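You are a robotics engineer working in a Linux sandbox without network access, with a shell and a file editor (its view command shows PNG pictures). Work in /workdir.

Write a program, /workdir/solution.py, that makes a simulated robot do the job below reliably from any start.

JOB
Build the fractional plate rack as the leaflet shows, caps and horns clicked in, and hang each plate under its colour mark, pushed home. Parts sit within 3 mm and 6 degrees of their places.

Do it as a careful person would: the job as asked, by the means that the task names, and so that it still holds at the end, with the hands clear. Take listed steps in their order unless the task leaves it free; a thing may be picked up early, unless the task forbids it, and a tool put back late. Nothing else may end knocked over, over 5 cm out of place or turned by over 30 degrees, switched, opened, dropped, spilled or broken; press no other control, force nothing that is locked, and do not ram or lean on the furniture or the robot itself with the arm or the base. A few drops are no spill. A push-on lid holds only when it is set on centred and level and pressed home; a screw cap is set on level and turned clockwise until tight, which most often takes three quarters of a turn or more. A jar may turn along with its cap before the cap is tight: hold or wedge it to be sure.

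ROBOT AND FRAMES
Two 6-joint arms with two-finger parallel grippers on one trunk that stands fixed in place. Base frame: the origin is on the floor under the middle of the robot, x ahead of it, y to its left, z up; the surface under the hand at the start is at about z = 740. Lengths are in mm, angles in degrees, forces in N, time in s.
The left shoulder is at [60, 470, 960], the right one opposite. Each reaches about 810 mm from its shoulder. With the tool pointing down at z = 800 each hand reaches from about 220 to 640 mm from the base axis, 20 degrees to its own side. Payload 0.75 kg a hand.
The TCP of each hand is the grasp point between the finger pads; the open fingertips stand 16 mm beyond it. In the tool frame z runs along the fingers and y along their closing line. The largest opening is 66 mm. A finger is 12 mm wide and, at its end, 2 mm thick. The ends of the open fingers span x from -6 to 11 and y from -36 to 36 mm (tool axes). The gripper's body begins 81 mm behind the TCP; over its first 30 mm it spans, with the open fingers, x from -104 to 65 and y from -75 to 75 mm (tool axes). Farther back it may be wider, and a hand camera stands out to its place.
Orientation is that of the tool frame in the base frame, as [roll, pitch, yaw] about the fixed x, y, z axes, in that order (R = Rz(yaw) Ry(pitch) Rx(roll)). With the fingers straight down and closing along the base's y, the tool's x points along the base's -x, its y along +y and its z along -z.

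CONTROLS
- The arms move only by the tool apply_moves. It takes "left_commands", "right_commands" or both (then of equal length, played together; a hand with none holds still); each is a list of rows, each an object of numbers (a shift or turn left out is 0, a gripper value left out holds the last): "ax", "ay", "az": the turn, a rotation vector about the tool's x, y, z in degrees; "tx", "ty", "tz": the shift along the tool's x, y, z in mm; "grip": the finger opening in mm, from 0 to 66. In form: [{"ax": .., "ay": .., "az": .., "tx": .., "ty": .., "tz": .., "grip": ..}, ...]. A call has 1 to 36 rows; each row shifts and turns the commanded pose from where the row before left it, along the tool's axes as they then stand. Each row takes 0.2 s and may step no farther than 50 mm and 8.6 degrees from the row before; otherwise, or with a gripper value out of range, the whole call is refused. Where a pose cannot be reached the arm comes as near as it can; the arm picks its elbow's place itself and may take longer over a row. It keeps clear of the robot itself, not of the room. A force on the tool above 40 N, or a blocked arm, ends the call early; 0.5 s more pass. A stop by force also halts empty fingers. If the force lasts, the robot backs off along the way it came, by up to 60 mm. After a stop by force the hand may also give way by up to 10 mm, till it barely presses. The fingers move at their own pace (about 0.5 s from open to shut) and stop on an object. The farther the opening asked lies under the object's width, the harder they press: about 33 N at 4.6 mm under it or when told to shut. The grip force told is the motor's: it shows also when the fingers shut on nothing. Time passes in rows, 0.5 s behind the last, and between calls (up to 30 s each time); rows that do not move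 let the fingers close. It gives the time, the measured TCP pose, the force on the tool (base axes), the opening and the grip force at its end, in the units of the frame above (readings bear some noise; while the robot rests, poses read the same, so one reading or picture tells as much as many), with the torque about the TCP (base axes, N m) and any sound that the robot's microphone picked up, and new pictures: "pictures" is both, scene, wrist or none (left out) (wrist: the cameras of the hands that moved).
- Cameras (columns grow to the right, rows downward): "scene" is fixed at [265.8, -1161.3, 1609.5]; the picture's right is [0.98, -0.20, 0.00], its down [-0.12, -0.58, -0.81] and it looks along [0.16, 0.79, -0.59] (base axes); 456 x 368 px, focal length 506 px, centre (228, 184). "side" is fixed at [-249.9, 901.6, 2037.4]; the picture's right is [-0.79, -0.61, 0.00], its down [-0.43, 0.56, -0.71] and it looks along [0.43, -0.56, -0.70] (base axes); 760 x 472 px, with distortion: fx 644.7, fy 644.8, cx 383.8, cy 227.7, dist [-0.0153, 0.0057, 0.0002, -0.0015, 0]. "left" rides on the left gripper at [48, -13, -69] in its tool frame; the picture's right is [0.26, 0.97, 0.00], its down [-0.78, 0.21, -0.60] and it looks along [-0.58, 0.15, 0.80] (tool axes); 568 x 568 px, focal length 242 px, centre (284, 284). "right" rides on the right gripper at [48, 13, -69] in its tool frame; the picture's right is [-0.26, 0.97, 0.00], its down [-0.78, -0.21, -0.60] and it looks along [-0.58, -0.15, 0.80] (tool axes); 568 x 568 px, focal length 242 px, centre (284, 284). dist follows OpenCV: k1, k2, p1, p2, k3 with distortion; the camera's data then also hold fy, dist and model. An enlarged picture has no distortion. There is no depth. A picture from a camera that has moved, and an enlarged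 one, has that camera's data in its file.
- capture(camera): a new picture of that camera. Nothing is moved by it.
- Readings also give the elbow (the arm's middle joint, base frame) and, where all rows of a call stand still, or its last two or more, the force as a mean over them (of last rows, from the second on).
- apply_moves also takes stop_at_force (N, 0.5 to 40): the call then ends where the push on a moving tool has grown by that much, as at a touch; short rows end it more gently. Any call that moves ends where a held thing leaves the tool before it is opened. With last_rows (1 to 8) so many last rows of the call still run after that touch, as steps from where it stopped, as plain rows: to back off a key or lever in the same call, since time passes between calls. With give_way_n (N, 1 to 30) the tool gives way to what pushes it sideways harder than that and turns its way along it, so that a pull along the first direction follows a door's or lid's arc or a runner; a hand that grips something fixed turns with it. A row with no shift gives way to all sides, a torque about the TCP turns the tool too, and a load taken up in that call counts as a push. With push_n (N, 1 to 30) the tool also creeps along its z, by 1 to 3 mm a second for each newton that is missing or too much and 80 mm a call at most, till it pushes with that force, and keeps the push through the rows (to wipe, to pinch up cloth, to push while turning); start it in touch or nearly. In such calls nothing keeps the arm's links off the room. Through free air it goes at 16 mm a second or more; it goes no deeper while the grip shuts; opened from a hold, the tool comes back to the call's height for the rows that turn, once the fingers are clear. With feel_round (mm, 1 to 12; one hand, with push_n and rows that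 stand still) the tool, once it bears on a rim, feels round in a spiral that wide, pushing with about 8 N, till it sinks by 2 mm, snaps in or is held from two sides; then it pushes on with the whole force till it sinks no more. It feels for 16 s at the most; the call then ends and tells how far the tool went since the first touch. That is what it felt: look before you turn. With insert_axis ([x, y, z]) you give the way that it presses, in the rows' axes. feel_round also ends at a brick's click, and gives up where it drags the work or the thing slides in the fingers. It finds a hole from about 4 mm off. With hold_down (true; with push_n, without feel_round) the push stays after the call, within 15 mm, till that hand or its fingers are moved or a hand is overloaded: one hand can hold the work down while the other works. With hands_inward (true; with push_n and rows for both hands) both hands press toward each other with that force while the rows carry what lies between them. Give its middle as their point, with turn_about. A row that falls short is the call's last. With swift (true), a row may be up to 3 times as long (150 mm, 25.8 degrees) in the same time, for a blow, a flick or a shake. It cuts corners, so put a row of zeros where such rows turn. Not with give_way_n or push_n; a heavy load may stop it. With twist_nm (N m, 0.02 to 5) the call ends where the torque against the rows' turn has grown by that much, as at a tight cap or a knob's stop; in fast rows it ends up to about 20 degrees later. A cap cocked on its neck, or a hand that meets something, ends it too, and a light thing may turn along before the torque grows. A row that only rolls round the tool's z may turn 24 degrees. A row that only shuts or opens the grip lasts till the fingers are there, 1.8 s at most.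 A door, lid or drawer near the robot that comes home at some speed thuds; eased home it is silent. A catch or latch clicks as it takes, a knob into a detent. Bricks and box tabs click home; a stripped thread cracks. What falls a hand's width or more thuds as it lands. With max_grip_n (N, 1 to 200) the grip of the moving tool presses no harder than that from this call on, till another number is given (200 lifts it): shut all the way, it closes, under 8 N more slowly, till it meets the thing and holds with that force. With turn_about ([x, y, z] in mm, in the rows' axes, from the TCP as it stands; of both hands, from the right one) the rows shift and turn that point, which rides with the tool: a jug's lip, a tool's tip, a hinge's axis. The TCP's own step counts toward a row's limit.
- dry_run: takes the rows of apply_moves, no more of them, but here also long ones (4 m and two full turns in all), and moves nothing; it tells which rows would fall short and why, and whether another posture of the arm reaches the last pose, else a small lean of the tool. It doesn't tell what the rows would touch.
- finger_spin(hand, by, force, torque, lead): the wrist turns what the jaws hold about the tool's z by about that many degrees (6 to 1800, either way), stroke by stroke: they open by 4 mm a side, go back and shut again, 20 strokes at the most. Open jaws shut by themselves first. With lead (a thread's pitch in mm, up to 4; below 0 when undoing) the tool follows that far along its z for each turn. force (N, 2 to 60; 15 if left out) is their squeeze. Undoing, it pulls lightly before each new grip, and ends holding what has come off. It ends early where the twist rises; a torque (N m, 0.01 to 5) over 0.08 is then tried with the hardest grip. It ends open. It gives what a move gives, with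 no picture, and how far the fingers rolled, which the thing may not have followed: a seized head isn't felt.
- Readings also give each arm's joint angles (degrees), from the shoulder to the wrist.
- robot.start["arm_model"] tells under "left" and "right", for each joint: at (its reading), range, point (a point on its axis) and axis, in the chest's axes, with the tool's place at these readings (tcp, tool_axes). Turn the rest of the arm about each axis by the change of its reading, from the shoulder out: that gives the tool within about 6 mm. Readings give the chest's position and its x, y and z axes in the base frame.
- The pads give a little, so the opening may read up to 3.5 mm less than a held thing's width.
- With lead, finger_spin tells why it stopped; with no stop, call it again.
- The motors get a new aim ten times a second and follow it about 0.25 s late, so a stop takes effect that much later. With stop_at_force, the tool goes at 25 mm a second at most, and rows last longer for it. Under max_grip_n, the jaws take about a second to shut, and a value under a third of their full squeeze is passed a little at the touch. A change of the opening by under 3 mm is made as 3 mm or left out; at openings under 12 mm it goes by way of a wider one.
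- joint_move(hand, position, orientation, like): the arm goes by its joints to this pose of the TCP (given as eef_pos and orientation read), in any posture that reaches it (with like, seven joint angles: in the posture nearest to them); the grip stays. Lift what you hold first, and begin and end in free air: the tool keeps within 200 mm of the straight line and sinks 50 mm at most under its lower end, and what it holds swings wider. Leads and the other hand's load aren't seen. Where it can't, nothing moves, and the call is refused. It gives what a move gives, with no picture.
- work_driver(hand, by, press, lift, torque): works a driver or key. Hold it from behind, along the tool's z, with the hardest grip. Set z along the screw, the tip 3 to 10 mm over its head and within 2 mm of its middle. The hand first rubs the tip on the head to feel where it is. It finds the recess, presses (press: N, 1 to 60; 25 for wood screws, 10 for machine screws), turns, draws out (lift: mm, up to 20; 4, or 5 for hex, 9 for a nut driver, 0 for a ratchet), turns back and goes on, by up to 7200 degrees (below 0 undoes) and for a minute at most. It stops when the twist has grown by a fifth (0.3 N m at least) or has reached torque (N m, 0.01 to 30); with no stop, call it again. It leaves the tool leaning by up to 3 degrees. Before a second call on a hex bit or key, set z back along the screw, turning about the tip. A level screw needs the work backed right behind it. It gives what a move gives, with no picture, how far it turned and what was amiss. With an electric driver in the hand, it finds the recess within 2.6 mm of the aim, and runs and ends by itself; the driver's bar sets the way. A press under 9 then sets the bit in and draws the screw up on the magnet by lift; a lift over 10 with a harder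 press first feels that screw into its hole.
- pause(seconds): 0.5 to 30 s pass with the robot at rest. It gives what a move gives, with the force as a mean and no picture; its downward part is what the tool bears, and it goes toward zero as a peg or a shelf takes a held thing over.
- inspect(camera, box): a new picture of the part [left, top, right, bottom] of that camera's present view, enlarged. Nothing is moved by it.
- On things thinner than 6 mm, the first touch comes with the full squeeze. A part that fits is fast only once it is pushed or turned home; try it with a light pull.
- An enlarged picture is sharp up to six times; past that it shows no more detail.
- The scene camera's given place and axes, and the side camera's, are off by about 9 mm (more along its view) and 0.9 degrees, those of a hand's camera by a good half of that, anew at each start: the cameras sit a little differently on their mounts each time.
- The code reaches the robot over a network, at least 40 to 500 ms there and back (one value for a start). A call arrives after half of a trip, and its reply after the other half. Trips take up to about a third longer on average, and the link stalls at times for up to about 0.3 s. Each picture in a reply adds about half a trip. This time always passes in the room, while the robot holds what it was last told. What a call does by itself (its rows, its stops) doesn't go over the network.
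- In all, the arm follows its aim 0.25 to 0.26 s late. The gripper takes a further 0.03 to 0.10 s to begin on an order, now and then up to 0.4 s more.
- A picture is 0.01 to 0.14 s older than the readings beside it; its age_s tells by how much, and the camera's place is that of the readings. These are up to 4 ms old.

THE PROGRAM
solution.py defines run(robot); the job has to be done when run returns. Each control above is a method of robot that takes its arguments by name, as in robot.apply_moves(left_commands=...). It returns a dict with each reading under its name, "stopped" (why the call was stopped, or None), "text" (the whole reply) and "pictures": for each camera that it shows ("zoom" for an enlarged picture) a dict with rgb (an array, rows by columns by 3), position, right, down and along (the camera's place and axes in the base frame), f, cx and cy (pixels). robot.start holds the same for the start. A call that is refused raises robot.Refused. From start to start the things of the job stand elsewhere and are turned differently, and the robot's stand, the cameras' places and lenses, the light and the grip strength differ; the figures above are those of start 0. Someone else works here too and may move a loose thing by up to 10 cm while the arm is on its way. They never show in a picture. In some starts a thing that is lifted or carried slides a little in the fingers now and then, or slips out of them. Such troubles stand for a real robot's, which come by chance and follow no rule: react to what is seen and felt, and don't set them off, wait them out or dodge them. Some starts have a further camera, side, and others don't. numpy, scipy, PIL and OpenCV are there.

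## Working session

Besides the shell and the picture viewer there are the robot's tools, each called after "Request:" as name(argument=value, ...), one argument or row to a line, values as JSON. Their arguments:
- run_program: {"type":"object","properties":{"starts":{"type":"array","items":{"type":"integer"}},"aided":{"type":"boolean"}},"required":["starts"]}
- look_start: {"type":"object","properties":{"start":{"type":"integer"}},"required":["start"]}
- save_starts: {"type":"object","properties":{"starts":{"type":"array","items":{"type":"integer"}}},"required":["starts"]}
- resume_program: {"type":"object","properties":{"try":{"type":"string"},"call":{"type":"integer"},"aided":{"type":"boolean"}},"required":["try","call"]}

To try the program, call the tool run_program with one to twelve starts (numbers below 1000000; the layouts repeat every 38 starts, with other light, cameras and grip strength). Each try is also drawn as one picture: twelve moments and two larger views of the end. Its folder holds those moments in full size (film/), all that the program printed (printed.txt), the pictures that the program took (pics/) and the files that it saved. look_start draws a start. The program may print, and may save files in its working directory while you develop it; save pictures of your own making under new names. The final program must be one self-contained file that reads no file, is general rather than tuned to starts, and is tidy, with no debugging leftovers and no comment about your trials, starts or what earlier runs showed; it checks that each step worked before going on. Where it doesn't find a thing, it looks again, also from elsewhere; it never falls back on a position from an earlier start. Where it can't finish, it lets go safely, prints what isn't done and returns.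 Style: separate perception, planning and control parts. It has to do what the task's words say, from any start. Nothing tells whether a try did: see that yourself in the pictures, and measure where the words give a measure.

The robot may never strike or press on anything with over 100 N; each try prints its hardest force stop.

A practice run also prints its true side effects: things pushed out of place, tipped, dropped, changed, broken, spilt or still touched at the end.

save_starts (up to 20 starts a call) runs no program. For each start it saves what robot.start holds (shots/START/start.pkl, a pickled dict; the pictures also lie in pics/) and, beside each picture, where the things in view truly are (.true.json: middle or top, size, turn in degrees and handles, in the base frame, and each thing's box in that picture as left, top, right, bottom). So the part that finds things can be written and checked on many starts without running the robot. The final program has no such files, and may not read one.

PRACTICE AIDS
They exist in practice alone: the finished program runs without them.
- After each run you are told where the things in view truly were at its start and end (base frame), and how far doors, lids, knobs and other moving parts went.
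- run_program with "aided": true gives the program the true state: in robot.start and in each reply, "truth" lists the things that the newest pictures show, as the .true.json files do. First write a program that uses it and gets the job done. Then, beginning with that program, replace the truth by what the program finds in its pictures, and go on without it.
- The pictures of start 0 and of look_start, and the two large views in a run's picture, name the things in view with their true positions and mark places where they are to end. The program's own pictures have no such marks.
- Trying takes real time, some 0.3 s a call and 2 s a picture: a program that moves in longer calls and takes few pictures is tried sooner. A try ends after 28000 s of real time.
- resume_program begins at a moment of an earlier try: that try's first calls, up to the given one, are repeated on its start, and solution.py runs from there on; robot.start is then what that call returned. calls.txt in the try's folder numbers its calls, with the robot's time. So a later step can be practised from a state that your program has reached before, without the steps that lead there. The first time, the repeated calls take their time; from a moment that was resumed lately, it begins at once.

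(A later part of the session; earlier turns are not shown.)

```bash
cd /workdir && cmp solution.py tmp/final_v7.py && echo same && wc -l solution.py && ls runs | grep '^062' && ls runs/062_start260 runs/062_start261
```

```text
same
2679 solution.py
062_start258
062_start259
062_start260
062_start261
062_start262
062_start263
062_start264
062_start265
062_start266
062_start267
runs/062_start260:
calls.txt
film
film.png
pics
printed.txt
solution.py

runs/062_start261:
calls.txt
film
film.png
pics
printed.txt
solution.py
```

View /workdir/runs/062_start260/film.png

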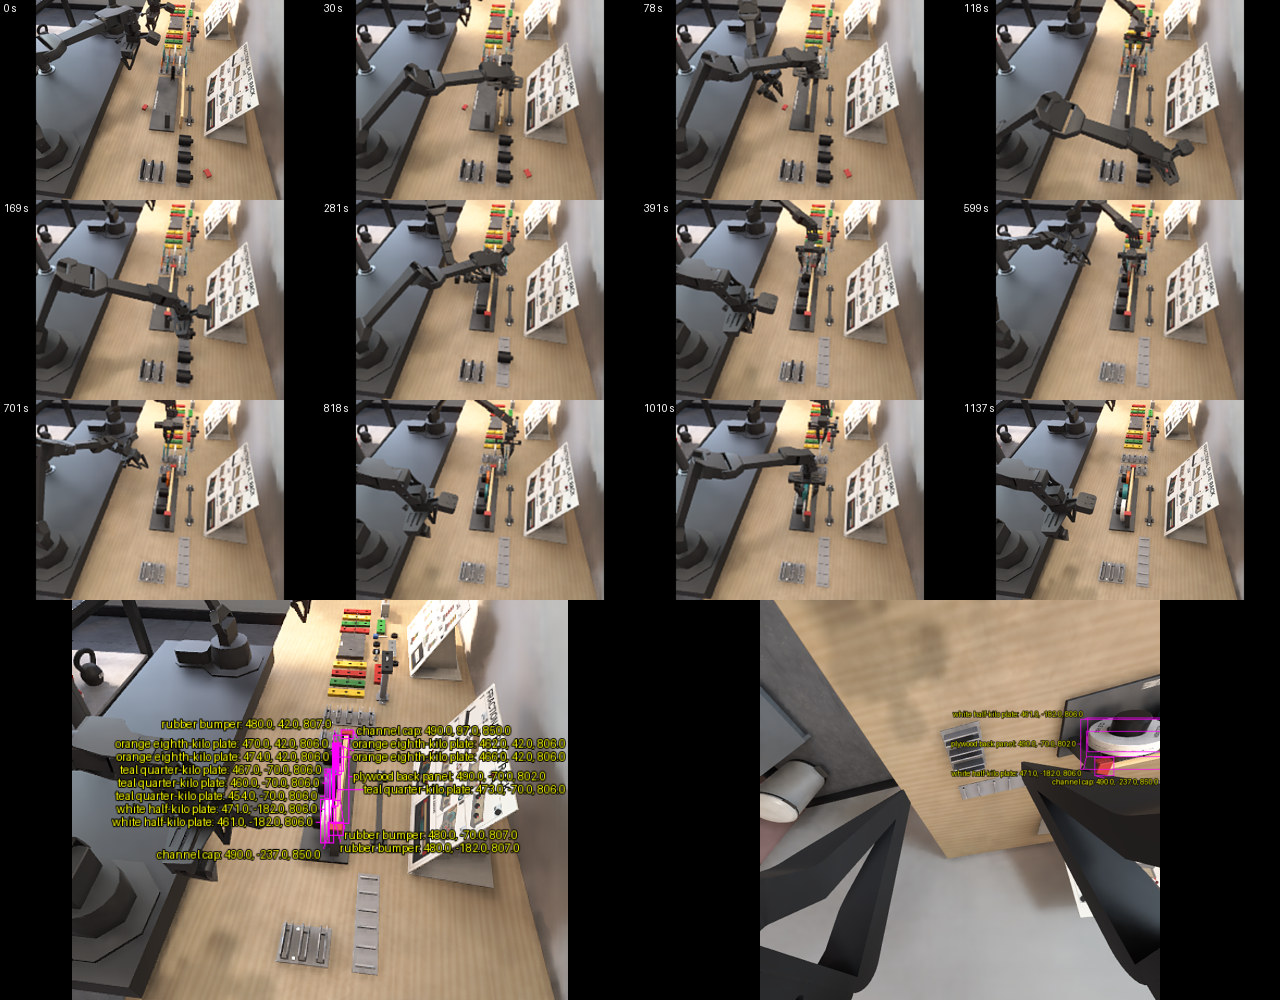

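View /workdir/runs/062_start261/film.png

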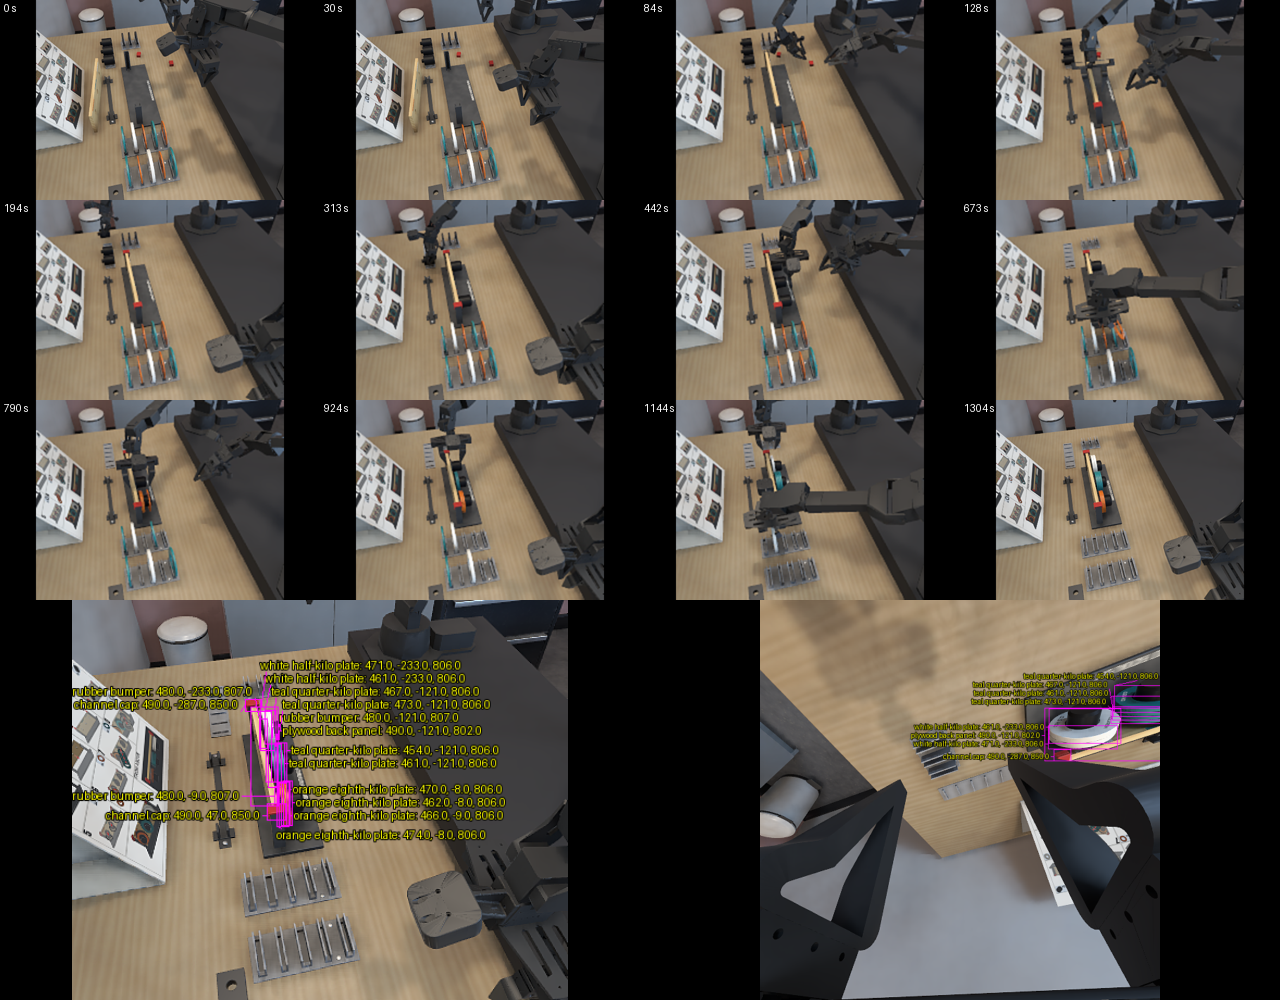

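```bash
cd /workdir && for s in 258 259 260 261 262 263 264 265 266 267; do echo "== $s"; cmp solution.py runs/062_start$s/solution.py && cat runs/062_start$s/printed.txt | cut -c1-200 | head -30; done
```

```text
== 258
teal plate 4: the teal has slipped from the fingers
The rack is built and every plate hangs in its place.
== 259
The rack is built and every plate hangs in its place.
== 260
the panel: the panel has caught on a post
The rack is built and every plate hangs in its place.
== 261
the panel: the panel has slid in the fingers
orange plate 1: the orange has slipped from the fingers
The rack is built and every plate hangs in its place.
== 262
The rack is built and every plate hangs in its place.
== 263
orange plate 4: the orange has slipped from the fingers
The rack is built and every plate hangs in its place.
== 264
The rack is built and every plate hangs in its place.
== 265
the right cap: the cap is no longer where it was
The rack is built and every plate hangs in its place.
== 266
The rack is built and every plate hangs in its place.
== 267
the panel: the panel has slid in the fingers
the right cap: the cap is no longer where it was
The rack is built and every plate hangs in its place.
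```

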